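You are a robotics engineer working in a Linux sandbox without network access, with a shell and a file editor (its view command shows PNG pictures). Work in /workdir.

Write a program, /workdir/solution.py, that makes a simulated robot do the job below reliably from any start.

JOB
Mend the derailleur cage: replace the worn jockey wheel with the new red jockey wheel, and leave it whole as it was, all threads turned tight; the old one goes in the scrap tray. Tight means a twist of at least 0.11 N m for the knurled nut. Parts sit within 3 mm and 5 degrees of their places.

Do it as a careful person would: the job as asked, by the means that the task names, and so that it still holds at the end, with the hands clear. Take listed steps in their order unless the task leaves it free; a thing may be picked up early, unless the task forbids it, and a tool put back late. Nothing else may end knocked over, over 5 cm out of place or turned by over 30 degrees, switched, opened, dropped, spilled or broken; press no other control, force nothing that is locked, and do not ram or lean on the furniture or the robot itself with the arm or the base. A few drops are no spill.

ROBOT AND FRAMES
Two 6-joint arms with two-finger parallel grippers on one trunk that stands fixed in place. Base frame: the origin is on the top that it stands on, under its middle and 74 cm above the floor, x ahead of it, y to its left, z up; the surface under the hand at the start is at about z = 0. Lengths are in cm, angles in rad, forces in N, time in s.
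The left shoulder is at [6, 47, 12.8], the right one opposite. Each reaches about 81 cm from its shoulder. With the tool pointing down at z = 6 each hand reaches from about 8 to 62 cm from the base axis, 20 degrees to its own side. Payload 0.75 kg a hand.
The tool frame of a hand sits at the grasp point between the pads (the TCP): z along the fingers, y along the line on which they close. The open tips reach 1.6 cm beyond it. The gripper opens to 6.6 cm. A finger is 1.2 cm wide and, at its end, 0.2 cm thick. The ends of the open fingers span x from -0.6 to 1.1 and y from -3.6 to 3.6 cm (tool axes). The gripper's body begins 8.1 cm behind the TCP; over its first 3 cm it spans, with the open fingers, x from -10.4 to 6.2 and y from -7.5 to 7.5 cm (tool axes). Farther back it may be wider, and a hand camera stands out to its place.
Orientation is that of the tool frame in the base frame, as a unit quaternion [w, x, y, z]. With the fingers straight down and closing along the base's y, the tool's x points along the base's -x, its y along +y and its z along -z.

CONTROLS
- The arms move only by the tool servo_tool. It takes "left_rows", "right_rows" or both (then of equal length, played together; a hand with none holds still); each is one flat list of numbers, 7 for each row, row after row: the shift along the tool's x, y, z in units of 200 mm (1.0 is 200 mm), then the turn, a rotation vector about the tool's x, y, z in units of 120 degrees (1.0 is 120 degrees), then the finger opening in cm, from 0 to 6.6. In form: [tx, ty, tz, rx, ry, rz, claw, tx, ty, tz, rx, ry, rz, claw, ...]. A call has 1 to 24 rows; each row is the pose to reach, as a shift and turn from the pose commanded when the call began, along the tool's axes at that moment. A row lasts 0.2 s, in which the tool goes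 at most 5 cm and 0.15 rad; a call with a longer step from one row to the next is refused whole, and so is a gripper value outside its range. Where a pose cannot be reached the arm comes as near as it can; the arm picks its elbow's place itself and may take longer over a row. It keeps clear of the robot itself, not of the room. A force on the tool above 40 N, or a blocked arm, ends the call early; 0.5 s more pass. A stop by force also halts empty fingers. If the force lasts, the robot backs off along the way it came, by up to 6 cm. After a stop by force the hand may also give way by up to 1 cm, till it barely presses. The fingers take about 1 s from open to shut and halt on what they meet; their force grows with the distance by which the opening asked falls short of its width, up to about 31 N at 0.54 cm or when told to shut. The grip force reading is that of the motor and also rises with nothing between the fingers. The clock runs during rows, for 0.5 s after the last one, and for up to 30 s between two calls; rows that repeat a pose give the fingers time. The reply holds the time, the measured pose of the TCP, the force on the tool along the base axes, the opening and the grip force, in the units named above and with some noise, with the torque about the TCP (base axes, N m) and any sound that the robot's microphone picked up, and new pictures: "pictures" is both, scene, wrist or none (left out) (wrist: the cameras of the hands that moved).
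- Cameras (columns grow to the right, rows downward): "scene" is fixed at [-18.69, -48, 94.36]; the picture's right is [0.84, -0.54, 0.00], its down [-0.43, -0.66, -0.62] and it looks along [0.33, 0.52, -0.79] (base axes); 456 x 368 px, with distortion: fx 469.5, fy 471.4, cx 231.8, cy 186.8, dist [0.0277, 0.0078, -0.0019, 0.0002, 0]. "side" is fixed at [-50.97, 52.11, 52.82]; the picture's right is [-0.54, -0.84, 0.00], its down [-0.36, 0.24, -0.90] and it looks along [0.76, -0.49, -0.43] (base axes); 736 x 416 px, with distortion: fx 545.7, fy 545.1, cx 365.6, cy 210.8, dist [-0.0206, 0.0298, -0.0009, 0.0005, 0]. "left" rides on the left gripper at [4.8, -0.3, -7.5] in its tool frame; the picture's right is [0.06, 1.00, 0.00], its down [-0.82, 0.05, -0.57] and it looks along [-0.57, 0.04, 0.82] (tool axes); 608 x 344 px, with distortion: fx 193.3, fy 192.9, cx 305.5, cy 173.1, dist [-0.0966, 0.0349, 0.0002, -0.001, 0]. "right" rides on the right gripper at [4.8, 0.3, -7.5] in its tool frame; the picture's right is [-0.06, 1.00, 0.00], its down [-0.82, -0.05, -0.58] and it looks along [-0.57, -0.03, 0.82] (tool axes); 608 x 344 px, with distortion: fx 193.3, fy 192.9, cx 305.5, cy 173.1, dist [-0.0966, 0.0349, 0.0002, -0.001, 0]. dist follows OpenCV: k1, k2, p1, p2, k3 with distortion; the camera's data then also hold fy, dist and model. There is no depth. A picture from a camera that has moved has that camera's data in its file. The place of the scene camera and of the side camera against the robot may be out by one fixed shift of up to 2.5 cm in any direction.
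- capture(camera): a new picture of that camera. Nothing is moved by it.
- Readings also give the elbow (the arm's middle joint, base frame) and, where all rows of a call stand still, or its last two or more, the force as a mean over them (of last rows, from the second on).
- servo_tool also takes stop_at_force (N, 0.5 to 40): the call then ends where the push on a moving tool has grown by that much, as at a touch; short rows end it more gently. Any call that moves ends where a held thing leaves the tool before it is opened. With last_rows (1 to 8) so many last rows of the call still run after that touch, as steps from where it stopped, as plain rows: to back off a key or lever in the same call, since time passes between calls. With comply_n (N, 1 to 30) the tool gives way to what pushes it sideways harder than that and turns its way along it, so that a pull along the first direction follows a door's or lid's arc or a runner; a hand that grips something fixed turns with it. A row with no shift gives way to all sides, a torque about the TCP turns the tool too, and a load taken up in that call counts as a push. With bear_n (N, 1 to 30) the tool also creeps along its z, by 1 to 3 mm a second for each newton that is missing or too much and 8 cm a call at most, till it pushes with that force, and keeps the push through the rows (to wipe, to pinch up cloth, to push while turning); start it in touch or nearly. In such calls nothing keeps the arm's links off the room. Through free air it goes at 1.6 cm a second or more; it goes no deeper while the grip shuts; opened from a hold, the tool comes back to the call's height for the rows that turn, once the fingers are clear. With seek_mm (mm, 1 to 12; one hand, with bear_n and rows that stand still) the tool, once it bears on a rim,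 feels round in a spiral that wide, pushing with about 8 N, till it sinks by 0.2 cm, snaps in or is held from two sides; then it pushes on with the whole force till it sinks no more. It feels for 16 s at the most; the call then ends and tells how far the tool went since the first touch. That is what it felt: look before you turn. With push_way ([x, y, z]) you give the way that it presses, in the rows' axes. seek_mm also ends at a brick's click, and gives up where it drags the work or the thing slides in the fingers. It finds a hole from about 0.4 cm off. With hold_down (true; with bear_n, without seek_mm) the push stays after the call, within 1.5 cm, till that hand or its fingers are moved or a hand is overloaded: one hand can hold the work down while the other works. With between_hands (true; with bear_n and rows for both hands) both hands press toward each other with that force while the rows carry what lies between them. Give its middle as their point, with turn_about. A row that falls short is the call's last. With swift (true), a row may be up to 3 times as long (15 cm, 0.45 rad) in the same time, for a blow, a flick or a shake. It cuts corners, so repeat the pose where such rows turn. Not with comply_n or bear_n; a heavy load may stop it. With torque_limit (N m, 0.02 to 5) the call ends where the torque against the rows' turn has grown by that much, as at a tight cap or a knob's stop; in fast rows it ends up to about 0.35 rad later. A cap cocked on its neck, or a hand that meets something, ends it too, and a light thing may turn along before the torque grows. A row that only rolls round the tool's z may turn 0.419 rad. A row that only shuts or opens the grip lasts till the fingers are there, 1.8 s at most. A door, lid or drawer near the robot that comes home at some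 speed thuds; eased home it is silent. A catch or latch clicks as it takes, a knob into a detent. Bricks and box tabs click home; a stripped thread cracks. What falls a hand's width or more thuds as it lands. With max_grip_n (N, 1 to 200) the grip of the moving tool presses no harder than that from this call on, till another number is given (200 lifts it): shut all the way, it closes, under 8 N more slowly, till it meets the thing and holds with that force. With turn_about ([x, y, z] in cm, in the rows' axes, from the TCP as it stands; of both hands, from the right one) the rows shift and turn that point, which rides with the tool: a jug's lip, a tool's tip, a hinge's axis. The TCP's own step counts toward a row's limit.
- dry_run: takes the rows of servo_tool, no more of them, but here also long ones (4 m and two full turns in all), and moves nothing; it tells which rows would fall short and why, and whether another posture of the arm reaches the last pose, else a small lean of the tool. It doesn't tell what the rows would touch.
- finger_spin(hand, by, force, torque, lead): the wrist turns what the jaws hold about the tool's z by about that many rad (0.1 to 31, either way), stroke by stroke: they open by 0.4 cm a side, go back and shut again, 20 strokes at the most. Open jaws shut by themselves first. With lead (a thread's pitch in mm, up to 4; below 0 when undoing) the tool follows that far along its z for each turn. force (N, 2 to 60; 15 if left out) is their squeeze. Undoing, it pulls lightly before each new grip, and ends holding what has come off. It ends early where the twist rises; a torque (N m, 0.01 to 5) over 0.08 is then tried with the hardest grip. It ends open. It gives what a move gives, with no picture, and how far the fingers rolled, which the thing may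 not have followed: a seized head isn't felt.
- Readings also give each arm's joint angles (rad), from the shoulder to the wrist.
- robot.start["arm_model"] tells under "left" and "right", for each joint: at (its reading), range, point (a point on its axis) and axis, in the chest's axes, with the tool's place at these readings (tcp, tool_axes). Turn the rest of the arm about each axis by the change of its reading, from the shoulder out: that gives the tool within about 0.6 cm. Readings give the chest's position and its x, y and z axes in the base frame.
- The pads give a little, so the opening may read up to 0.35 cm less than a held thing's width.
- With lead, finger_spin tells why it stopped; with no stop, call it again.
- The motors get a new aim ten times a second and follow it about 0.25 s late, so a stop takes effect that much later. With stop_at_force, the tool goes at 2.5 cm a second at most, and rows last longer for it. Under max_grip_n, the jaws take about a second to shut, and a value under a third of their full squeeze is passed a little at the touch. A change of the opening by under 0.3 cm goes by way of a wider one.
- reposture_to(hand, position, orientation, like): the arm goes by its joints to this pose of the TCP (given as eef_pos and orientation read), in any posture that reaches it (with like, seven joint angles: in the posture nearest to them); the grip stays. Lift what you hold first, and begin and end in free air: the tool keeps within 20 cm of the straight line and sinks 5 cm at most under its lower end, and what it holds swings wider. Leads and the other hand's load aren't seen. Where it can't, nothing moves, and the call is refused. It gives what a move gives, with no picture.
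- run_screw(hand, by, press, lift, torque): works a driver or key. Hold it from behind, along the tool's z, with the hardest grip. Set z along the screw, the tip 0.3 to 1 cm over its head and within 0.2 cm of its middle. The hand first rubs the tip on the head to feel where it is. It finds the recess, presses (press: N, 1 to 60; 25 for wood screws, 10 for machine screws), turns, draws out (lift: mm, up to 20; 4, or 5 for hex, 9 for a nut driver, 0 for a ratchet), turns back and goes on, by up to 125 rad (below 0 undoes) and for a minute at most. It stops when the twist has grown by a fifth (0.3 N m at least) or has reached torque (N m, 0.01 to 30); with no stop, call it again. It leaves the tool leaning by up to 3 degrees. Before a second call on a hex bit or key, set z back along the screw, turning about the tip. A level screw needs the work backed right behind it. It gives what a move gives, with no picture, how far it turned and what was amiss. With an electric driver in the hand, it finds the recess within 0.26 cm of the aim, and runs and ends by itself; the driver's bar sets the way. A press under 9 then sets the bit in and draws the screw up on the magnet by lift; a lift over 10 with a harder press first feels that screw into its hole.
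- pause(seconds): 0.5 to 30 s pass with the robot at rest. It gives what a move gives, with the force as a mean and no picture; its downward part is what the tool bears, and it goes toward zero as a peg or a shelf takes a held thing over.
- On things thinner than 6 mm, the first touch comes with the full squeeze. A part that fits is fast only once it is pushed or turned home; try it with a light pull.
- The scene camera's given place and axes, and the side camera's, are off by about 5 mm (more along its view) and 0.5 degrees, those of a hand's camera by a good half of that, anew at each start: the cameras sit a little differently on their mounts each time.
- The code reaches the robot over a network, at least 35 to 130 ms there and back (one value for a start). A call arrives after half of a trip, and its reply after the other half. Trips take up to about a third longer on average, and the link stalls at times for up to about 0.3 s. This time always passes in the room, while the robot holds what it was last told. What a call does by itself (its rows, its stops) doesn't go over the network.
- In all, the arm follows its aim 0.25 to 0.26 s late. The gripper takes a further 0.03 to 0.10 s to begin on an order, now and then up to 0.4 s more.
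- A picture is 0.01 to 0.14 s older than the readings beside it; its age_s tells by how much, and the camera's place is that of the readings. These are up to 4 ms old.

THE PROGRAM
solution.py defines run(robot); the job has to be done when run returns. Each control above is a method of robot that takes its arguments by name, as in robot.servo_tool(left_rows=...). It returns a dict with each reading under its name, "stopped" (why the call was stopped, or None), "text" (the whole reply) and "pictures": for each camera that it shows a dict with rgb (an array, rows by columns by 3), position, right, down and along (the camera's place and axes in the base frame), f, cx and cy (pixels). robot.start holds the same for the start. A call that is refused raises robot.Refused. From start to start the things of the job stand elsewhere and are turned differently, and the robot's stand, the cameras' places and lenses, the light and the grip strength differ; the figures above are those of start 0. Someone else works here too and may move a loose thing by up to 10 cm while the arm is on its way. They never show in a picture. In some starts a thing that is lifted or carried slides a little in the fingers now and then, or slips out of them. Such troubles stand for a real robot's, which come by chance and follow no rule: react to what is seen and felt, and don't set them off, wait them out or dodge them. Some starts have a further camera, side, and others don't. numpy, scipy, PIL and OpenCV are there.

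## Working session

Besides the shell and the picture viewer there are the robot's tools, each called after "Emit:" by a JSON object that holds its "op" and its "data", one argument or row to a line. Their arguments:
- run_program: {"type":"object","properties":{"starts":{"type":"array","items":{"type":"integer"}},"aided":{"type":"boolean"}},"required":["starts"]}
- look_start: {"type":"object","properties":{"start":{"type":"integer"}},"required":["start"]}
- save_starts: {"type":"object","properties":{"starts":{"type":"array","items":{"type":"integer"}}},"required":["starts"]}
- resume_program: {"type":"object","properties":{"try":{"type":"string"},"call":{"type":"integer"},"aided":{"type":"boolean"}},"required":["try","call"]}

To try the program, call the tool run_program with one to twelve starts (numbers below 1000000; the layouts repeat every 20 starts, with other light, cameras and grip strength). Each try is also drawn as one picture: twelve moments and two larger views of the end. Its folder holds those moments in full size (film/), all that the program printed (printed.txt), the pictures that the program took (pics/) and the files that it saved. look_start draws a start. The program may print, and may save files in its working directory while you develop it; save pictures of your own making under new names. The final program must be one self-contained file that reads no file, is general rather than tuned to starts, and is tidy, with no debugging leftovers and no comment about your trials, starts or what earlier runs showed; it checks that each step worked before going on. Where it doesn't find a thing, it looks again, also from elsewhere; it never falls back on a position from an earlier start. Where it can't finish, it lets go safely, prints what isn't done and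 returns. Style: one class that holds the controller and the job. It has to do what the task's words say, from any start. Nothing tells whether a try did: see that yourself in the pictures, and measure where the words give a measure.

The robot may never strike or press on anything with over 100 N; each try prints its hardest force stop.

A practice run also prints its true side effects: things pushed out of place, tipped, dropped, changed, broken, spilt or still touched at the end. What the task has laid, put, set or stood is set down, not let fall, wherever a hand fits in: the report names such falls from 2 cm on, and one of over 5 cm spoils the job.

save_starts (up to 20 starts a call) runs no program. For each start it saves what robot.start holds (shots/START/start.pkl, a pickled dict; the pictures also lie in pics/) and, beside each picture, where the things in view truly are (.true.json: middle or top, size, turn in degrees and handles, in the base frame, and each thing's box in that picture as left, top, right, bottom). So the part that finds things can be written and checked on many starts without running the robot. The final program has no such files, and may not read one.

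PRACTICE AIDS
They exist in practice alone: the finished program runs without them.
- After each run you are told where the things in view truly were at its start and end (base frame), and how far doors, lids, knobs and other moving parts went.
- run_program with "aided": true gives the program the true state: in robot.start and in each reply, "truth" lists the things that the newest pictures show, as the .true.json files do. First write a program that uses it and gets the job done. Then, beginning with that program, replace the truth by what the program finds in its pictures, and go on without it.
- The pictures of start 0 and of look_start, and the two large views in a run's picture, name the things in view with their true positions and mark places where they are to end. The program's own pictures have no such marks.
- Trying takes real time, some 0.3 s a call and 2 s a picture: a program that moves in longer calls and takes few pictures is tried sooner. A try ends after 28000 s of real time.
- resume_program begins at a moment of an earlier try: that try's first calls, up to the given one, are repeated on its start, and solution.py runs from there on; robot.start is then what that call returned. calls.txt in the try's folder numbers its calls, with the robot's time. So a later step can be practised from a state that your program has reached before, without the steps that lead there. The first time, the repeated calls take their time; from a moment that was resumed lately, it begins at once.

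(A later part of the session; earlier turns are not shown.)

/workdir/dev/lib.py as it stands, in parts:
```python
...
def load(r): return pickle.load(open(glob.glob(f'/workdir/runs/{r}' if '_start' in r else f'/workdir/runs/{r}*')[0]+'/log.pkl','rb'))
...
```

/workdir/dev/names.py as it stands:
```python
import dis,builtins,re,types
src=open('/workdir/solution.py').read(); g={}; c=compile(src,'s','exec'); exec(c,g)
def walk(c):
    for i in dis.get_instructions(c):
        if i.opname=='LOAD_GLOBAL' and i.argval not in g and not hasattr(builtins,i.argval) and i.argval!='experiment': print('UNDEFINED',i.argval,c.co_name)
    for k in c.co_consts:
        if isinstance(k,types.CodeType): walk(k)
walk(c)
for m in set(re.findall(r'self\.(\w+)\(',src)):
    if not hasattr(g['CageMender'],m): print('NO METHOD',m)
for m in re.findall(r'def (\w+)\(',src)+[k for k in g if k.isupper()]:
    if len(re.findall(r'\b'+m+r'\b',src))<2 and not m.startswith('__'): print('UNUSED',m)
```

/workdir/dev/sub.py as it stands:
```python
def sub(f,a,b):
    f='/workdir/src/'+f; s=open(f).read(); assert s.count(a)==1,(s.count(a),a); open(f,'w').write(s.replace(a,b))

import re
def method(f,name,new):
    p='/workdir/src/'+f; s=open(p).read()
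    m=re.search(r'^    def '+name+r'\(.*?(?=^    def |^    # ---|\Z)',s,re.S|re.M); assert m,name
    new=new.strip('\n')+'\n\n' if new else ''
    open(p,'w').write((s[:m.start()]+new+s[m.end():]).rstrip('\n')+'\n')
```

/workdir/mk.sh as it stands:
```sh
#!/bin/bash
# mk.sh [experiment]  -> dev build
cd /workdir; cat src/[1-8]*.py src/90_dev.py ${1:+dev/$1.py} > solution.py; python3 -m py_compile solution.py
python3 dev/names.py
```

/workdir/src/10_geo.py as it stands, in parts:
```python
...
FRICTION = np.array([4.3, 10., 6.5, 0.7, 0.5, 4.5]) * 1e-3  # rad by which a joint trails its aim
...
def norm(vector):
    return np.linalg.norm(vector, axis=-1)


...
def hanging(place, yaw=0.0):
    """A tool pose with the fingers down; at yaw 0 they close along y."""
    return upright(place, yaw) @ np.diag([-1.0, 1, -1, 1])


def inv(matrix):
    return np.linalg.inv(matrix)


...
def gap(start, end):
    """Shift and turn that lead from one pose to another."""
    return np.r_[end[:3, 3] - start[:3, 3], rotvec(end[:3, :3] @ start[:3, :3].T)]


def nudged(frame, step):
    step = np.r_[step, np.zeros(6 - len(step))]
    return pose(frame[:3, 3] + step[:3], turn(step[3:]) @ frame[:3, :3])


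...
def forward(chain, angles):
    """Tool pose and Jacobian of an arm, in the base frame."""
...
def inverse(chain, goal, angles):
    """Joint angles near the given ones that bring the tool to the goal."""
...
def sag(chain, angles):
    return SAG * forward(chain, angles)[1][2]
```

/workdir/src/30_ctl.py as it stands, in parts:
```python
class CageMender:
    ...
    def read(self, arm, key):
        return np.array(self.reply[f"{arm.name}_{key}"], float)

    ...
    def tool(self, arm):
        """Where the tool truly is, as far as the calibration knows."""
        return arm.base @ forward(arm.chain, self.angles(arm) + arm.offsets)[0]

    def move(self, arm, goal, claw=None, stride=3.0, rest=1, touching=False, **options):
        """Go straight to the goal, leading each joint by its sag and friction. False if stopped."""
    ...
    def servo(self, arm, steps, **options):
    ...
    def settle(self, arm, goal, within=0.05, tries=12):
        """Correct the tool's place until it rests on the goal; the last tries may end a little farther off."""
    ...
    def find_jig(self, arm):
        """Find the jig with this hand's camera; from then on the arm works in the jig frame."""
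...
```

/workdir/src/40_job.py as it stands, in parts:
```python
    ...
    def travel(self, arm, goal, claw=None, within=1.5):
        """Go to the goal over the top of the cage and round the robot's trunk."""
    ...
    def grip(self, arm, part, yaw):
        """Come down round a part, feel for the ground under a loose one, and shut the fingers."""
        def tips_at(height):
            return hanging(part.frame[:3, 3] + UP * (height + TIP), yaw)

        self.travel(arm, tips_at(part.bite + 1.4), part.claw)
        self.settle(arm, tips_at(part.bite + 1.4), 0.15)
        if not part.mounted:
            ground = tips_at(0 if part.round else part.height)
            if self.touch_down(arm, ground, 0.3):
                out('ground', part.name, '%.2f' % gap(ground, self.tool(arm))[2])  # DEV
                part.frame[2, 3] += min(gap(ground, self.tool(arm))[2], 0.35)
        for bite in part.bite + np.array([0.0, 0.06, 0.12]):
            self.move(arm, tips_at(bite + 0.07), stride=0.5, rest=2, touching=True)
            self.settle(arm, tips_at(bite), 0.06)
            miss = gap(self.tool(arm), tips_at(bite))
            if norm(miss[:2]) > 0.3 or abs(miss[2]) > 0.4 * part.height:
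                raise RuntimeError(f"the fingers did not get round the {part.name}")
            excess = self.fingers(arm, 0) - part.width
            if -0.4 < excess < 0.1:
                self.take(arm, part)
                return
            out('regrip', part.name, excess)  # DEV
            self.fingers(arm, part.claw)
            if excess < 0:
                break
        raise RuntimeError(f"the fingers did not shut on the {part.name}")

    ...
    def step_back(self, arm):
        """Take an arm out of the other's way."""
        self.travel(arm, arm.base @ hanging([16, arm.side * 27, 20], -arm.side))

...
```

View /workdir/v/a.png

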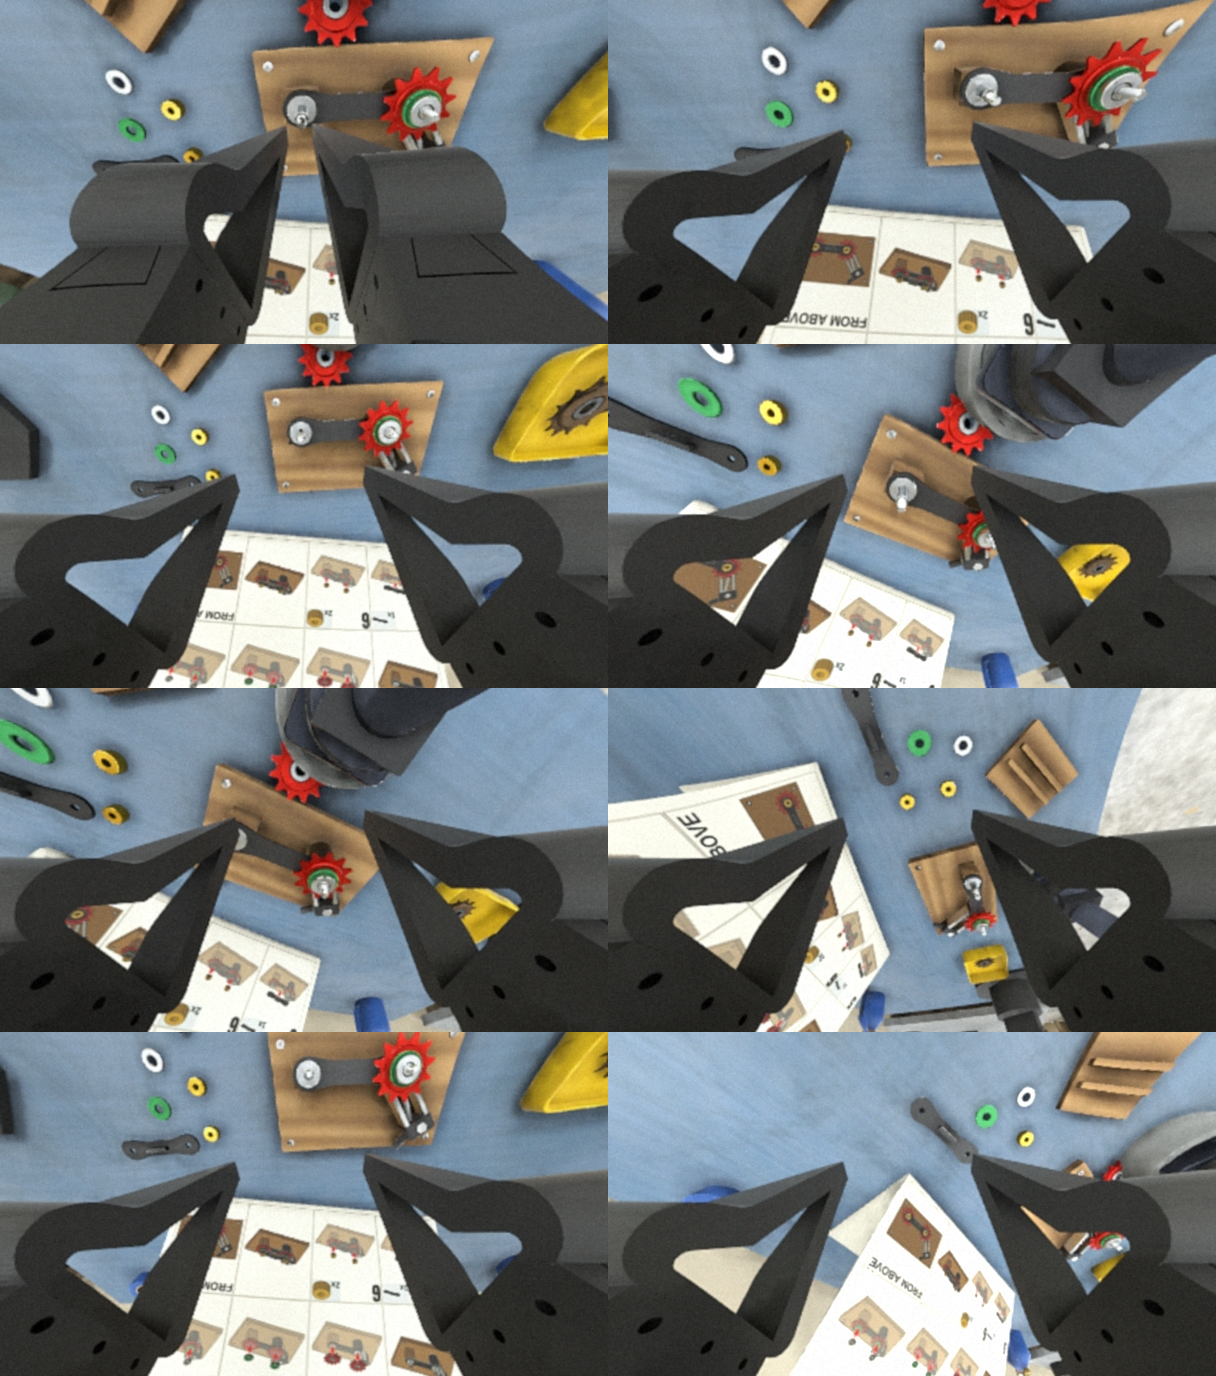

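View /workdir/runs/057_start6606/film.png

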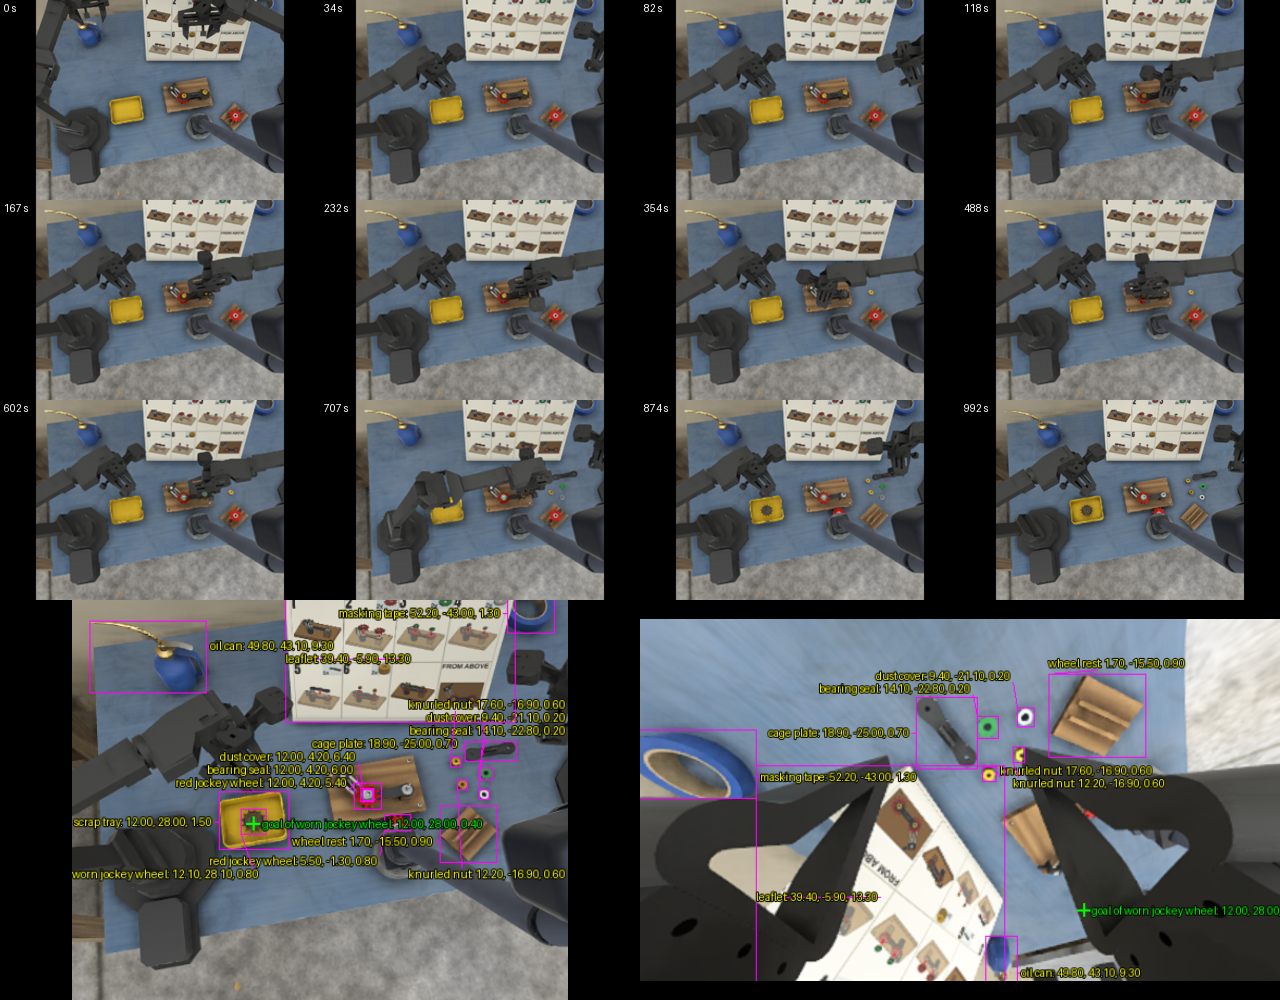

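```bash
cd /workdir && grep -B22 -m1 "MISHAP" runs/057_start6707/out.txt | cut -c1-150; grep -B26 -A6 -m1 "MISHAP" runs/057_start6909/out.txt | cut -c1-150; grep -h "seek_mm" -A2 runs/057*/out.txt | cut -c1-150; cat dev/slips.py
```

```text
539 attempt/scrap/take_off/travel/move l 731.1 [-0.11 -4.38 11.56] tilt [-0.1 -0.1] yaw -0 F [-0.4  6.8 -1.4] Mz -0.02 w 6.59 g 0.0 
540 attempt/scrap/take_off/travel/move l 732.4 [-0.14 -4.3  11.18] tilt [-0.2  0.2] yaw -0 F [ 0.4 -5.1  1. ] Mz -0.05 w 6.59 g 0.0 
541 PIC attempt/scrap/take_off/look
542 attempt/scrap/take_off/grip/travel/move l 734.7 [-0.07 -4.26  7.75] tilt [-0.2  0.5] yaw 0 F [ 1.  -8.3  0.4] Mz -0.01 w 6.59 g 0.1 {'stop_at_forc
543 attempt/scrap/take_off/grip/settle/move l 735.8 [-0.03 -4.09  8.25] tilt [0.  0.2] yaw -0 F [ 0.9 -7.8  0.2] Mz 0.04 w 6.59 g 0.1 
544 attempt/scrap/take_off/grip/move l 737.4 [ 0.   -3.88  6.71] tilt [0.  0.4] yaw -0 F [ 0.8 -3.9  0.9] Mz -0.01 w 6.59 g 0.2 
545 attempt/scrap/take_off/grip/settle/move l 738.4 [ 0.   -3.88  6.71] tilt [0.  0.4] yaw -0 F [-0.4  1.1 -0.1] Mz -0.03 w 6.59 g 0.0 
546 attempt/scrap/take_off/grip/settle/move l 739.5 [ 0.08 -4.25  7.31] tilt [ 0.1 -0.7] yaw 0 F [ 0.   6.2 -0.4] Mz -0.05 w 6.59 g 0.1 
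547 attempt/scrap/take_off/grip/settle/move l 740.5 [ 0.02 -4.34  7.04] tilt [-0.  -0.3] yaw 0 F [-0.6  6.3 -0.4] Mz 0.07 w 6.59 g 0.0 
548 attempt/scrap/take_off/grip/settle/move l 741.5 [ 0.05 -4.18  7.09] tilt [0.1 0.2] yaw -0 F [-1.5  6.4  0.3] Mz 0.03 w 6.59 g 0.0 
549 attempt/scrap/take_off/grip/settle/move l 742.6 [ 0.06 -4.26  6.64] tilt [0.1 0. ] yaw -0 F [ 1.4 -4.9  0.6] Mz -0.02 w 6.59 g 0.0 
550 attempt/scrap/take_off/grip/settle/move l 743.6 [ 0.05 -4.15  6.71] tilt [0.1 0.3] yaw -0 F [-0.8  3.4 -1.5] Mz -0.01 w 6.59 g 0.0 
551 attempt/scrap/take_off/grip/settle/move l 744.6 [-0.03 -4.23  6.75] tilt [-0.1  0. ] yaw -0 F [ 0.2 -5.4 -0.9] Mz -0.05 w 6.59 g 0.0 
552 attempt/scrap/take_off/grip/settle/move l 745.6 [-0.04 -4.22  6.72] tilt [-0.1  0. ] yaw -0 F [ 0.7 -5.6 -0.2] Mz 0.01 w 6.59 g 0.0 
553 attempt/scrap/take_off/grip/settle/move l 746.7 [-0.06 -4.09  6.81] tilt [-0.1  0.3] yaw -0 F [-0.7  0.1 -1.5] Mz 0.01 w 6.59 g 0.0 
554 attempt/scrap/take_off/grip/settle/move l 747.7 [ 0.02 -4.23  7.08] tilt [0. 0.] yaw 0 F [-0.8  0.8 -1.5] Mz 0.0 w 6.59 g 0.1 
555 attempt/scrap/take_off/grip/settle/move l 748.7 [-0.02 -4.37  7.13] tilt [-0.  -0.4] yaw 0 F [ 1.  -5.5  1.5] Mz -0.01 w 6.59 g 0.1 
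556 attempt/scrap/take_off/grip/settle/move l 749.8 [-0.06 -4.17  6.67] tilt [-0.1  0. ] yaw -0 F [ 0.4 -7.3 -0.5] Mz 0.01 w 6.59 g 0.0 
557 attempt/scrap/take_off/grip/settle/move l 750.8 [-0.01 -4.18  7.1 ] tilt [-0.1  0.2] yaw -0 F [-0.4  0.4 -1.2] Mz -0.05 w 6.59 g 0.1 
558 attempt/scrap/take_off/grip/settle/move l 751.8 [ 0.02 -4.22  6.7 ] tilt [ 0.1 -0.2] yaw -0 F [-0.1 -8.2 -1.2] Mz -0.01 w 6.59 g 0.0 
559 attempt/scrap/take_off/grip/settle/move l 752.9 [ 0.05 -4.16  6.68] tilt [ 0.1 -0.1] yaw 0 F [ 0.8 -4.8 -0.6] Mz -0.04 w 6.59 g 0.1 
560 attempt/scrap/take_off/grip/settle/move l 753.9 [ 0.03 -4.11  7.29] tilt [0.1 0. ] yaw 0 F [-0.6  5.9 -1.5] Mz 0.02 w 6.59 g 0.1 
MISHAP put the worn wheel in the scrap tray the fingers did not get round the worn wheel
766 attempt/put_on/look_down/travel/move r 986.2 [ 2.75  0.07 11.83] tilt [-0.1  0.2] yaw 0 F [-1.  -4.  -0.7] Mz 0.01 w 6.6 g 0.1 
767 attempt/put_on/look_down/travel/move r 987.4 [ 2.77  0.14 11.63] tilt [-0.1  0.2] yaw -0 F [-0.3 -1.6  0.6] Mz 0.03 w 6.6 g 0.1 
768 PIC attempt/put_on/look_down/look
lies cage plate [(0.86, array([-0.1 ,  0.04,  0.  ]))]
769 ach/locate/examine/look_down/travel/move r 991.0 [  5.28 -16.45  11.59] tilt [0.1 0. ] yaw 75 F [0.5 4.5 0. ] Mz -0.07 w 6.6 g 0.1 
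770 ach/locate/examine/look_down/travel/move r 992.1 [  5.3  -16.59  11.49] tilt [0.1 0.2] yaw 75 F [1.2 2.6 0.3] Mz -0.02 w 6.6 g 0.0 
771 PIC g_in_reach/locate/examine/look_down/look
772 ach/locate/examine/look_down/travel/move r 993.5 [  0.55 -15.26  11.39] tilt [-0.1  0.1] yaw 75 F [ 1.  -2.3 -0.1] Mz 0.03 w 6.6 g 0.2 
773 ach/locate/examine/look_down/travel/move r 994.7 [  0.38 -15.33  11.31] tilt [-0.3 -0.6] yaw 75 F [-0.2 -2.7 -1.7] Mz -0.02 w 6.6 g 0.1 
774 PIC g_in_reach/locate/examine/look_down/look
triangulated nut [  0.01 -16.81  -0.01]
775 ring_in_reach/locate/examine/travel/move r 995.8 [ -0.02 -16.83  11.61] tilt [-0.1  0.1] yaw 75 F [ 0.2  3.4 -1.1] Mz 0.03 w 3.9 g 0.1 
776 ring_in_reach/locate/examine/travel/move r 999.6 [ -0.09 -16.81   5.26] tilt [ 0.2 -0.1] yaw 75 F [ 0.9 -0.5  0.6] Mz 0.01 w 3.9 g 0.1 {'stop_at_f
777 PIC e_off/bring_in_reach/locate/examine/look
778 tempt/screw_on/take_off/grip/travel/move r 1001.5 [ -0.11 -16.81   3.3 ] tilt [0.3 0.2] yaw 75 F [0.3 0.6 2. ] Mz 0.06 w 3.2 g 0.1 {'stop_at_force
779 t/screw_on/take_off/grip/touch_down/move r 1002.9 [ -0.12 -16.93   1.82] tilt [ 0.2 -0.1] yaw 75 F [-0.6 -0.2  1.3] Mz 0.09 w 3.2 g 0.0 
780 t/screw_on/take_off/grip/touch_down/move r 1003.9 [ -0.04 -16.93   1.74] tilt [-0.1 -0.1] yaw 75 F [-1.2 -2.2  5.2] Mz 0.02 w 3.2 g 0.0 
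781 t/screw_on/take_off/grip/touch_down/move r 1004.9 [ -0.04 -16.93   1.74] tilt [-0.1 -0.1] yaw 75 F [-0.2 -2.6 10.7] Mz 0.02 w 3.2 g 0.1 
ground nut 0.11
782 attempt/screw_on/take_off/grip/move r 1006.0 [ -0.04 -17.01   2.15] tilt [ 0.1 -0.1] yaw 74 F [ 0.  -0.5 -1.4] Mz 0.02 w 3.2 g 0.0 
783 tempt/screw_on/take_off/grip/settle/move r 1007.0 [ -0.04 -17.01   1.95] tilt [-0.  -0.3] yaw 74 F [-0.9 -1.7  0.6] Mz 0.0 w 3.2 g 0.1 
784 tempt/screw_on/take_off/grip/settle/move r 1008.0 [ -0.06 -16.85   1.96] tilt [-0.1  0.1] yaw 75 F [-0.9 -0.1 -0.8] Mz -0.04 w 3.2 g 0.0 
785 tempt/screw_on/take_off/grip/settle/move r 1009.0 [ -0.04 -16.89   2.08] tilt [-0. -0.] yaw 75 F [ 0.1 -0.2 -2.2] Mz 0.02 w 3.2 g 0.1 
786 attempt/screw_on/take_off/grip/fingers r 1010.4 [  0.   -16.86   2.13] tilt [0.2 0.1] yaw 75 F [ 0.1 -1.  -2.5] Mz 0.03 w 0.0 g 25.8 
regrip nut -1.9
787 attempt/screw_on/take_off/grip/fingers r 1011.8 [ -0.07 -16.87   2.18] tilt [-0.1  0.1] yaw 75 F [-1.2 -1.2 -1.5] Mz 0.01 w 3.2 g 0.1 
MISHAP screw a nut on tight the fingers did not shut on the nut
788 PIC attempt/recover/look
None
789 attempt/recover/move r 1016.5 [ -0.01 -16.83  11.43] tilt [0.1 0.4] yaw 75 F [-0.9  0.1 -1.7] Mz 0.0 w 3.2 g 0.0 
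790 PIC attempt/recover/look
None
791 attempt/recover/step_back/travel/move l 1017.8 [ 3.52 27.35 19.81] tilt [0.2 0.4] yaw -57 F [ 1.3 -1.9  1.1] Mz -0.08 w 6.6 g 0.1 
650 attempt/put_on/slide_on r 910.2 [-0.04 -4.41  8.56] tilt [0.8 0.5] yaw -2 F [ 1.5 -3.5  5.3] Mz 0.05 w 2.54 g 25.1 {'bear_n': 3, 'seek_mm': 3} the
651 attempt/put_on/slide_on/move r 911.3 [-0.11 -4.08  8.71] tilt [0.3 0. ] yaw 1 F [ 1.8 -5.8 -1.2] Mz -0.04 w 2.54 g 24.7 
652 attempt/put_on/slide_on/settle/move r 912.3 [-0.11 -4.08  8.72] tilt [0.3 0. ] yaw 1 F [ 1.4 -0.8 -1.2] Mz 0.05 w 2.54 g 25.1 
--
589 attempt/put_on/slide_on r 767.7 [ 0.01 -4.16  6.89] tilt [ 0.3 -0.4] yaw 0 F [ 0.4 -0.9  2.7] Mz -0.02 w 5.31 g 30.8 {'bear_n': 3, 'seek_mm': 3} t
590 attempt/put_on/slide_on/move r 768.7 [ 0.01 -4.19  6.88] tilt [0.4 0.3] yaw 0 F [-0.2  4.8  0.7] Mz 0.08 w 5.31 g 30.4 
seated [ 0.    0.   -0.06] [-0.2  4.8  0.7]
--
696 attempt/put_on/slide_on r 898.6 [-0.04 -4.13  8.13] tilt [ 0.3 -1. ] yaw -0 F [-1.  -0.9  2.6] Mz 0.0 w 1.97 g 31.4 {'bear_n': 3, 'seek_mm': 3} th
697 attempt/put_on/slide_on/move r 899.6 [-0.02 -4.14  8.13] tilt [ 0.2 -0.4] yaw -0 F [-1.1  2.4  2.1] Mz -0.03 w 1.97 g 31.3 
seated [-0.01  0.08  0.02] [-1.1  2.4  2.1]
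--
606 attempt/put_on/slide_on r 792.6 [-0.06 -4.25  6.88] tilt [0.3 0.1] yaw -0 F [-0.5 -1.2 -1.1] Mz -0.01 w 5.3 g 33.3 {'bear_n': 3, 'seek_mm': 3} the
607 attempt/put_on/slide_on/move r 793.6 [-0.08 -4.26  6.89] tilt [ 0.2 -0.2] yaw -0 F [-0.5 -3.2  0.3] Mz -0.05 w 5.3 g 33.3 
seated [ 0.05 -0.08 -0.07] [-0.5 -3.2  0.3]
--
667 attempt/put_on/slide_on r 869.1 [ 0.06 -4.2   7.62] tilt [-0.  -0.3] yaw -0 F [-0.5 -1.1  0.2] Mz 0.04 w 2.57 g 32.8 {'bear_n': 3, 'seek_mm': 3} t
668 attempt/put_on/slide_on/move r 870.1 [ 0.07 -4.18  7.62] tilt [ 0.3 -0.2] yaw -0 F [-0.2  0.8  1.3] Mz -0.02 w 2.57 g 33.1 
seated [-0.   -0.    0.08] [-0.2  0.8  1.3]
--
716 attempt/put_on/slide_on r 934.4 [-0.06 -4.16  8.09] tilt [-0.  -0.4] yaw 0 F [ 0.5 -0.2  1.9] Mz 0.03 w 1.95 g 32.6 {'bear_n': 3, 'seek_mm': 3} th
717 attempt/put_on/slide_on/move r 935.4 [-0.06 -4.17  8.1 ] tilt [-0.  -0.2] yaw 0 F [0.5 4.5 0.5] Mz -0.03 w 1.95 g 33.1 
seated [0.05 0.   0.01] [0.5 4.5 0.5]
--
622 attempt/put_on/slide_on r 849.6 [ 0.09 -4.18  7.67] tilt [ 0.6 -0.4] yaw -0 F [ 0.2 -0.8  2.9] Mz -0.03 w 2.57 g 24.6 {'bear_n': 3, 'seek_mm': 3} 
623 attempt/put_on/slide_on/move r 850.7 [ 0.1  -4.19  7.67] tilt [ 0.5 -0.1] yaw -0 F [0.2 2.8 1.8] Mz 0.0 w 2.57 g 24.8 
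seated [-0.04 -0.02  0.08] [0.2 2.8 1.8]
--
707 attempt/put_on/slide_on r 939.8 [-0.04 -4.28  8.11] tilt [0.4 1.5] yaw 0 F [0.3 7.7 5.2] Mz -0.03 w 1.97 g 29.1 {'bear_n': 3, 'seek_mm': 3} the ri
708 attempt/put_on/slide_on/move r 940.8 [ 0.   -4.24  8.33] tilt [0.3 0.1] yaw -1 F [-0.8  2.  -2. ] Mz 0.02 w 1.97 g 29.5 
seated [ 0.03 -0.08  0.27] [-0.8  2.  -2. ]
--
558 attempt/put_on/slide_on r 777.7 [ 0.04 -4.19  6.88] tilt [ 0.2 -0.3] yaw 1 F [-0.3 -0.1  2.7] Mz -0.08 w 5.32 g 32.7 {'bear_n': 3, 'seek_mm': 3} t
559 attempt/put_on/slide_on/move r 778.8 [ 0.02 -4.22  6.88] tilt [0.1 0.2] yaw -0 F [ 1.1  3.3 -0.4] Mz 0.01 w 5.32 g 32.7 
seated [ 0.03 -0.02 -0.08] [ 1.1  3.3 -0.4]
--
612 attempt/put_on/slide_on r 849.6 [-0.06 -4.14  7.73] tilt [ 0.1 -1.2] yaw 0 F [-0.1 -0.1  2.5] Mz -0.01 w 2.56 g 33.1 {'bear_n': 3, 'seek_mm': 3} t
613 attempt/put_on/slide_on/move r 850.6 [-0.06 -4.18  7.72] tilt [0.2 0.1] yaw 0 F [0.3 3.  1.1] Mz 0.1 w 2.56 g 32.8 
seated [-0.07  0.    0.08] [0.3 3.  1.1]
--
660 attempt/put_on/slide_on r 916.0 [ 0.03 -4.16  8.15] tilt [ 0.2 -0.8] yaw -0 F [ 0.  -1.6  4.7] Mz -0.03 w 1.96 g 32.4 {'bear_n': 3, 'seek_mm': 3} 
661 attempt/put_on/slide_on/move r 917.1 [ 0.04 -4.18  8.16] tilt [ 0.2 -0.1] yaw 0 F [0.  1.4 2.4] Mz -0.05 w 1.96 g 32.8 
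seated [-0.1  -0.    0.09] [0.  1.4 2.4]
--
663 attempt/put_on/slide_on r 900.1 [-0.09 -4.42  8.63] tilt [0.7 0.6] yaw -0 F [ 0.1 -2.5  4.4] Mz 0.05 w 5.29 g 24.7 {'bear_n': 3, 'seek_mm': 3} the
664 attempt/put_on/slide_on/move r 901.2 [ 0.18 -4.11  8.9 ] tilt [-0.1  0.1] yaw 0 F [-1.6 -2.6 -1.4] Mz -0.01 w 5.29 g 24.7 
665 attempt/put_on/slide_on/settle/move r 902.2 [ 0.18 -4.11  8.86] tilt [-0.1  0.1] yaw 0 F [ 0.  -1.5  0.3] Mz -0.01 w 5.29 g 24.9 
--
672 attempt/put_on/slide_on r 914.6 [-0.01 -4.16  6.96] tilt [-0.2 -0.3] yaw -0 F [-0.2 -0.3 -0.4] Mz 0.01 w 5.33 g 25.8 {'bear_n': 3, 'seek_mm': 3} t
673 attempt/put_on/slide_on/move r 915.6 [-0.01 -4.16  6.95] tilt [ 0.2 -0.2] yaw -0 F [-0.9  1.7  1.3] Mz -0.02 w 5.33 g 26.2 
seated [-0.07  0.    0.05] [-0.9  1.7  1.3]
--
651 attempt/put_on/slide_on r 848.6 [-0.08 -4.2   7.56] tilt [-0.1 -0. ] yaw 0 F [-1.  -1.3 -0.2] Mz -0.03 w 2.55 g 32.9 {'bear_n': 3, 'seek_mm': 3} t
652 attempt/put_on/slide_on/move r 849.5 [-0.07 -4.21  7.56] tilt [0.  0.3] yaw 0 F [-0.3  4.3  1.3] Mz 0.0 w 2.55 g 33.0 
seated [-0.03 -0.02  0.06] [-0.3  4.3  1.3]
--
579 attempt/put_on/slide_on r 774.5 [-0.02 -4.17  6.95] tilt [-0.3  0.1] yaw -0 F [-0.8 -0.9  0. ] Mz 0.0 w 5.34 g 23.2 {'bear_n': 3, 'seek_mm': 3} th
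580 attempt/put_on/slide_on/move r 775.5 [-0.02 -4.18  6.95] tilt [-0.3  0.1] yaw -0 F [0.7 0.9 4.9] Mz -0.08 w 5.34 g 23.1 
seated [-0.03  0.02  0.06] [0.7 0.9 4.9]
import sys; exec(open('/workdir/dev/lib.py').read())
import os
for d in sorted(sum([glob.glob(f'/workdir/runs/{r}_start*') for r in sys.argv[1:]],[])):
    if 'slipped' not in open(d+'/out.txt').read(): continue
    L=load(os.path.basename(d)); o=np.mean([t['centre'] for t in L[0]['truth'] if 'nut' in t['name']],0)*[1,1,0]
    for i,e in enumerate(L):
        if e.get('load') and not L[i+1].get('load') and 'recover' in L[i+1]['tag']:
            k=i
            while 'lift' not in L[k]['tag'] and 'comes_up' not in L[k]['tag']: k-=1
            while 'lift' in L[k]['tag']: k-=1
            key={'new':'red'}.get(e['load'].split()[0],e['load'].split()[0])
            tr=sorted({(tuple((t['centre']-o).round(1).tolist()),t['tilt']) for x in L[i:i+14] for t in x.get('truth') or [] if x.get('pictures') and key in t['name'] and 'centre' in t and (key=='cage' or abs(t['centre'][0]-12)>.15)})
            p=[x for x in L[k:i] if x['fn']!='capture'][-1]
            print(os.path.basename(d),i,e['load'],e['tag'][-32:],'dt %.1f'%(e['t']-L[k]['t']),'from',L[k]['tool'][:3,3].round(1),'prev',p['tool'][:3,3].round(1),'%.1f'%(e['t']-p['t']),'at',e['tool'][:3,3].round(1),tr)
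```

```bash
cd /workdir && grep -A40 -m1 "MISHAP" runs/057_start6909/out.txt | grep -E "^(triang|ground)"; cat > dev/settles.py <<'E'
import sys; exec(open('/workdir/dev/lib.py').read())
import os,itertools,collections
C=collections.defaultdict(list)
for d in sorted(sum([glob.glob(f'/workdir/runs/{r}_start*') for r in sys.argv[1:]],[])):
    if not os.path.exists(d+'/log.pkl'): continue
    L=load(os.path.basename(d))
    for k,g in itertools.groupby(L,lambda e:(e['tag'],e.get('hand'))):
        if 'settle' in k[0]: C[(k[0].split('/')[-3],k[1])].append(len(list(g)))
for k,v in C.items(): print(k,len(v),'mean %.1f'%np.mean(v),np.bincount(v)[1:])
E
python3 dev/settles.py 052 053 057; python3 dev/slips.py 046 052 053 | cut -c1-260
```

```text
triangulated nut [ -7.8  -14.75   0.33]
ground nut 0.12
('grip_nut', 'right') 1509 mean 3.8 [329 319 223 170 129  80  62  49  51  41  28  18   7   3]
('set_down', 'right') 57 mean 1.6 [26 28  3]
('grip', 'right') 437 mean 3.7 [104 124  57  34  21  21  13  10  12  24   7   7   3]
('grip', 'left') 55 mean 5.9 [13  4  7  3  4  5  2  1  1  2  3  3  1  4  1  1]
('slide_on', 'right') 537 mean 3.8 [127 115  66  56  43  37  26  11  22  11   9  11   2   0   1]
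('start_nut', 'right') 61 mean 6.2 [16  2  3  5  8  6  3  3  2  1  4  2  0  1  0  0  0  2  0  1  0  2]
('set_down', 'left') 3 mean 1.3 [2 1]
046_start17 500 worn wheel /scrap/carry_to_tray/travel/move dt 5.5 from [ 0.1 -4.2  7. ] prev [ 0.1 -4.1 11. ] 1.5 at [ 0.3  0.3 11.6] [((5.1, -1.1, 1.8), 180)]
052_start2302 499 bearing seal t/put_aside/set_down/travel/move dt 11.2 from [ 0.  -4.2  7.7] prev [ -8.7 -20.7  11.6] 3.8 at [ -8.9 -20.8   5.8] [((-8.8, -20.8, 0.2), 0)]
052_start2302 812 cage plate ttempt/put_on/take_off/lift/move dt 3.8 from [ -3.2 -18.9   2.4] prev [ -3.2 -19.1   3.2] 2.2 at [ -3.2 -19.    6.5] [((-3.1, -19.0, 0.7), 0)]
052_start3110 484 bearing seal t/put_aside/set_down/travel/move dt 6.2 from [ 0.  -4.3  7.6] prev [ 0.  -4.2 11.3] 2.6 at [ -4.4 -11.6  11.5] [((-4.0, -10.9, 0.2), 0)]
053_start4003 589 bearing seal empt/put_on/slide_on/settle/move dt 16.7 from [  2.1 -12.8   1.8] prev [ 0.  -4.1  9.5] 1.0 at [ 0.1 -4.1  9.6] []
053_start4104 444 dust cover t/put_aside/set_down/travel/move dt 8.1 from [-0.  -4.2  8. ] prev [ 0.  -4.2 11.2] 4.4 at [ -8.4 -21.   11.7] [((-8.6, -24.9, 0.2), 180)]
053_start4104 487 dust cover t/put_aside/set_down/travel/move dt 10.3 from [ -8.5 -25.    1.9] prev [  6.  -11.9  12.1] 2.3 at [  6.2 -11.7   8.7] [((6.4, -10.8, 0.2), 180)]
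053_start4919 550 new wheel empt/put_on/slide_on/travel/move dt 6.9 from [ -1.  -18.8   3.9] prev [ -0.9 -18.7  11.6] 1.6 at [ -0.8 -16.1  11.4] [((-5.9, -14.2, 0.4), 180)]
```

```bash
cd /workdir && cat > dev/x30.py <<'E'

def move2(self, arm, goal, claw=None, stride=3.0, rest=1, touching=False, **options):
    arm.claw = arm.claw if claw is None else claw
    chain, start, angles = arm.chain, self.tool(arm), self.angles(arm)
    way = gap(start, goal)
    count = int(max(norm(way[:3]) / stride, norm(way[3:]) / 0.12)) + 1
    aims = [angles + sag(chain, angles) + arm.lag]
    for k in range(1, count + 1):
        ahead = inverse(chain, inv(arm.base) @ nudged(start, way * k / count), angles + arm.offsets) - arm.offsets
        arm.lag = np.clip(arm.lag + arm.gain * (ahead - angles), *arm.play)
        angles = ahead
        aims.append(angles + sag(chain, angles) + arm.lag)
    aims += aims[-1:] * rest
    origin, *rows = [forward(chain, aim)[0] for aim in aims]
    self.servo(arm, [gap(np.eye(4), inv(origin) @ row) for row in rows], **options)
    short = angles - self.angles(arm)
    arm.play = arm.play + arm.learn * short * (arm.play == arm.lag)
    arm.play = np.clip(arm.play * [[-1], [1]], 0.1 * FRICTION, 1.8 * FRICTION) * [[-1], [1]]
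    arm.lag = np.clip(arm.lag + short, *arm.play)

def experiment(j):
    for arm in (j.left, j.right):
        place = j.tool(arm)[:3, 3]
        j.move(arm, hanging([20, place[1], max(place[2], 27)])); j.step_back(arm)
    for arm in (j.left, j.right):
        j.find_jig(arm); j.travel(arm, hanging([0, -4.2, 12.5]))
        for gain, learn in ((4, 0), (1.5, 0), (4, 0.5), (2, 0.5)):
            rng = np.random.default_rng(1); arm.play = np.outer([-1, 1], FRICTION); arm.gain, arm.learn = gain, learn; N = []; W = []
            for k in range(12):
                goal = hanging([0, -4.2, 11.3 + (k % 2)] + rng.normal(0, 0.3, 3)); move2(j, arm, goal, stride=0.5)
                for n in range(12):
                    m = gap(j.tool(arm), goal); e = max(norm(m[:2]), abs(m[2]), 3 * norm(m[3:])); W.append(e)
                    if e < 0.06: break
                    move2(j, arm, goal)
                N.append(n)
            print(arm.name, gain, learn, '%.1f' % np.mean(N), N, 'max %.2f' % max(W), (arm.play / FRICTION).round(1).tolist() if learn and gain == 4 else '')
        j.step_back(arm)
E
./mk.sh x30
```

```text
UNUSED resumed
```

Emit:
{"op": "run_program", "data": {
  "starts": [6707,5109,6000],
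  "aided": true
}}

```text
start 6707: the program ran to its end; ended at 928 s after 844 calls; force stops 0; side effects: none; picture: runs/058_start6707/film.png
truly, at the start (base frame, cm): red jockey wheel middle [12.0, -0.8, 5.4], turned -90.0 degrees; bearing seal middle [12.0, -0.8, 6.0], turned -90.0 degrees; red jockey wheel middle [16.5, -24.2, 2.2], turned -67.0 degrees; bearing seal middle [12.0, -9.2, 6.0], turned -90.0 degrees; cage plate middle [12.0, -5.0, 7.3], turned -90.0 degrees; knurled nut middle [12.0, -0.8, 7.7], turned -90.0 degrees; knurled nut middle [12.0, -9.2, 7.7], turned -90.0 degrees; worn jockey wheel middle [12.0, -9.2, 5.4], turned -90.0 degrees; scrap tray top [12.0, 23.0, 0.4], turned -90.0 degrees; leaflet middle [42.8, -12.8, 13.3], turned -76.0 degrees; wheel rest middle [16.5, -24.2, 0.9], turned -67.0 degrees; scrap tray middle [12.0, 23.0, 1.5], turned -90.0 degrees; oil can middle [49.8, 38.1, 9.3], turned -104.0 degrees; masking tape middle [52.2, -48.0, 1.3], turned -76.0 degrees
truly, at the end (base frame, cm): red jockey wheel middle [12.0, -0.8, 5.4], turned -90.0 degrees; bearing seal middle [12.0, -0.8, 6.0], turned -90.0 degrees; red jockey wheel middle [16.5, -24.2, 2.2], turned -67.0 degrees; bearing seal middle [12.0, -9.2, 6.0], turned -90.0 degrees; cage plate middle [12.0, -5.0, 7.3], turned -90.0 degrees; knurled nut middle [12.0, -0.8, 7.7], turned -90.0 degrees; knurled nut middle [12.0, -9.2, 7.7], turned -90.0 degrees; worn jockey wheel middle [12.0, -9.2, 5.4], turned -90.0 degrees; scrap tray top [12.0, 23.0, 0.4], turned -90.0 degrees; wheel rest middle [16.5, -24.2, 0.9], turned -67.0 degrees; scrap tray middle [12.0, 23.0, 1.5], turned -90.0 degrees; leaflet middle [42.8, -12.8, 13.3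], turned -76.0 degrees; oil can middle [49.8, 38.1, 9.3], turned -104.0 degrees
left 4 0 8.6 [4, 11, 11, 11, 11, 4, 6, 11, 11, 1, 11, 11] max 1.21 
left 1.5 0 9.5 [11, 11, 11, 2, 11, 11, 11, 11, 11, 2, 11, 11] max 0.86 
left 4 0.5 9.0 [3, 11, 10, 11, 3, 11, 11, 11, 11, 11, 10, 5] max 0.71 [[-1.0, -1.4, -0.2, -0.5, -0.1, -1.4], [1.7, 0.8, 0.6, 1.3, 0.1, 0.3]]
left 2 0.5 7.7 [2, 11, 6, 11, 6, 11, 2, 11, 5, 11, 9, 7] max 0.70 
right 4 0 4.8 [2, 5, 0, 0, 5, 3, 11, 0, 4, 11, 6, 11] max 0.31 
right 1.5 0 7.2 [8, 7, 10, 5, 3, 7, 10, 6, 6, 4, 11, 10] max 0.43 
right 4 0.5 5.7 [2, 6, 8, 4, 9, 11, 3, 5, 4, 6, 1, 9] max 0.28 [[-0.9, -0.7, -0.6, -1.8, -1.8, -0.5], [1.1, 1.0, 0.9, 0.1, 0.1, 1.7]]
right 2 0.5 5.1 [11, 11, 2, 11, 2, 1, 2, 3, 0, 2, 11, 5] max 0.29 
calls 845 pics 5 cpu 17

start 5109: the program ran to its end; ended at 744 s after 711 calls; force stops 0; side effects: none; picture: runs/058_start5109/film.png
truly, at the start (base frame, cm): red jockey wheel middle [12.0, 4.2, 5.4], turned -90.0 degrees; bearing seal middle [12.0, 4.2, 6.0], turned -90.0 degrees; red jockey wheel middle [20.0, -17.6, 2.2], turned -96.0 degrees; bearing seal middle [12.0, -4.2, 6.0], turned -90.0 degrees; cage plate middle [12.0, 0.0, 7.3], turned -90.0 degrees; knurled nut middle [12.0, 4.2, 7.7], turned -90.0 degrees; knurled nut middle [12.0, -4.2, 7.7], turned -90.0 degrees; worn jockey wheel middle [12.0, -4.2, 5.4], turned -90.0 degrees; scrap tray top [12.0, 28.0, 0.4], turned -90.0 degrees; oil can middle [49.8, 43.1, 9.3], turned -104.0 degrees; leaflet middle [43.4, -11.2, 13.3], turned -82.0 degrees; wheel rest middle [20.0, -17.6, 0.9], turned -96.0 degrees; scrap tray middle [12.0, 28.0, 1.5], turned -90.0 degrees
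truly, at the end (base frame, cm): red jockey wheel middle [12.0, 4.2, 5.4], turned -90.0 degrees; bearing seal middle [12.0, 4.2, 6.0], turned -90.0 degrees; red jockey wheel middle [20.0, -17.6, 2.2], turned -96.0 degrees; bearing seal middle [12.0, -4.2, 6.0], turned -90.0 degrees; cage plate middle [12.0, 0.0, 7.3], turned -90.0 degrees; knurled nut middle [12.0, 4.2, 7.7], turned -90.0 degrees; knurled nut middle [12.0, -4.2, 7.7], turned -90.0 degrees; worn jockey wheel middle [12.0, -4.2, 5.4], turned -90.0 degrees; scrap tray top [12.0, 28.0, 0.4], turned -90.0 degrees; scrap tray middle [12.0, 28.0, 1.5], turned -90.0 degrees; wheel rest middle [20.0, -17.6, 0.9], turned -96.0 degrees; leaflet middle [43.4, -11.2, 13.3], turned -82.0 degrees; oil can middle [49.8, 43.1, 9.3], turned -104.0 degrees; masking tape middle [52.2, -43.0, 1.3], turned -76.0 degrees
left 4 0 7.9 [11, 11, 11, 0, 10, 11, 9, 5, 2, 8, 11, 6] max 0.44 
left 1.5 0 8.3 [11, 11, 7, 11, 11, 11, 1, 9, 11, 7, 9, 1] max 0.44 
left 4 0.5 6.2 [6, 6, 0, 11, 3, 7, 11, 3, 4, 2, 11, 11] max 0.37 [[-1.4, -0.8, -1.5, -1.8, -0.1, -0.4], [1.3, 1.8, 0.4, 0.3, 1.8, 1.5]]
left 2 0.5 6.7 [8, 1, 11, 4, 11, 3, 7, 8, 5, 11, 11, 0] max 0.47 
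right 4 0 3.1 [4, 3, 8, 1, 1, 4, 11, 1, 1, 1, 0, 2] max 0.31 
right 1.5 0 6.4 [7, 5, 1, 8, 11, 2, 5, 4, 11, 11, 11, 1] max 0.33 
right 4 0.5 4.0 [8, 3, 3, 5, 3, 0, 4, 3, 8, 6, 3, 2] max 0.26 [[-1.3, -1.5, -0.9, -0.2, -1.8, -0.6], [1.0, 0.6, 1.5, 0.1, 0.1, 1.6]]
right 2 0.5 5.1 [2, 11, 7, 5, 1, 2, 5, 7, 5, 3, 11, 2] max 0.34 
calls 712 pics 5 cpu 15

start 6000: the program ran to its end; ended at 925 s after 815 calls; force stops 0; side effects: none; picture: runs/058_start6000/film.png
truly, at the start (base frame, cm): red jockey wheel middle [12.0, 4.2, 5.4], turned -90.0 degrees; bearing seal middle [12.0, 4.2, 6.0], turned -90.0 degrees; red jockey wheel middle [10.4, -23.2, 2.2], turned -62.0 degrees; bearing seal middle [12.0, -4.2, 6.0], turned -90.0 degrees; cage plate middle [12.0, 0.0, 7.3], turned -90.0 degrees; knurled nut middle [12.0, 4.2, 7.7], turned -90.0 degrees; knurled nut middle [12.0, -4.2, 7.7], turned -90.0 degrees; worn jockey wheel middle [12.0, -4.2, 5.4], turned -90.0 degrees; scrap tray top [12.0, 28.0, 0.4], turned -90.0 degrees; leaflet middle [43.2, -1.1, 13.3], turned -88.0 degrees; oil can middle [49.8, 43.1, 9.3], turned -104.0 degrees; wheel rest middle [10.4, -23.2, 0.9], turned -62.0 degrees; scrap tray middle [12.0, 28.0, 1.5], turned -90.0 degrees
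truly, at the end (base frame, cm): red jockey wheel middle [12.0, 4.2, 5.4], turned -90.0 degrees; bearing seal middle [12.0, 4.2, 6.0], turned -90.0 degrees; red jockey wheel middle [10.4, -23.2, 2.2], turned -62.0 degrees; bearing seal middle [12.0, -4.2, 6.0], turned -90.0 degrees; cage plate middle [12.0, 0.0, 7.3], turned -90.0 degrees; knurled nut middle [12.0, 4.2, 7.7], turned -90.0 degrees; knurled nut middle [12.0, -4.2, 7.7], turned -90.0 degrees; worn jockey wheel middle [12.0, -4.2, 5.4], turned -90.0 degrees; scrap tray top [12.0, 28.0, 0.4], turned -90.0 degrees; scrap tray middle [12.0, 28.0, 1.5], turned -90.0 degrees; wheel rest middle [10.4, -23.2, 0.9], turned -62.0 degrees; oil can middle [49.8, 43.1, 9.3], turned -104.0 degrees; leaflet middle [43.2, -1.1, 13.3], turned -88.0 degrees; masking tape middle [52.2, -43.0, 1.3], turned -76.0 degrees
left 4 0 8.1 [1, 9, 8, 5, 10, 2, 11, 10, 11, 11, 11, 8] max 0.65 
left 1.5 0 8.3 [11, 9, 5, 11, 6, 7, 5, 7, 11, 11, 11, 6] max 0.42 
left 4 0.5 6.5 [11, 11, 6, 2, 4, 11, 0, 3, 2, 11, 11, 6] max 0.46 [[-0.9, -1.4, -1.3, -0.8, -1.8, -1.1], [1.6, 1.4, 1.3, 1.8, 0.5, 1.2]]
left 2 0.5 8.2 [10, 11, 3, 5, 11, 11, 11, 8, 5, 11, 11, 2] max 0.56 
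right 4 0 5.2 [5, 8, 1, 5, 8, 3, 6, 6, 3, 4, 5, 8] max 0.35 
right 1.5 0 6.2 [11, 11, 4, 11, 11, 8, 5, 3, 6, 2, 1, 1] max 0.36 
right 4 0.5 6.8 [11, 3, 9, 11, 2, 6, 11, 10, 1, 11, 7, 0] max 0.47 [[-1.0, -1.1, -1.8, -0.3, -0.1, -1.7], [0.8, 1.0, 1.0, 0.2, 1.8, 1.3]]
right 2 0.5 6.5 [0, 5, 10, 5, 6, 3, 11, 3, 9, 11, 9, 6] max 0.45 
calls 816 pics 5 cpu 16
```

```bash
cd /workdir && cat > /tmp/e.py <<'E'
exec(open('/workdir/dev/sub.py').read())
sub('40_job.py',"self.settle(arm, tips_at(bite), 0.06)","self.settle(arm, tips_at(bite), 0.06 if part.height < 0.5 else 0.1)")
E
python3 /tmp/e.py; ./mk.sh
```

```text
UNUSED resumed
```

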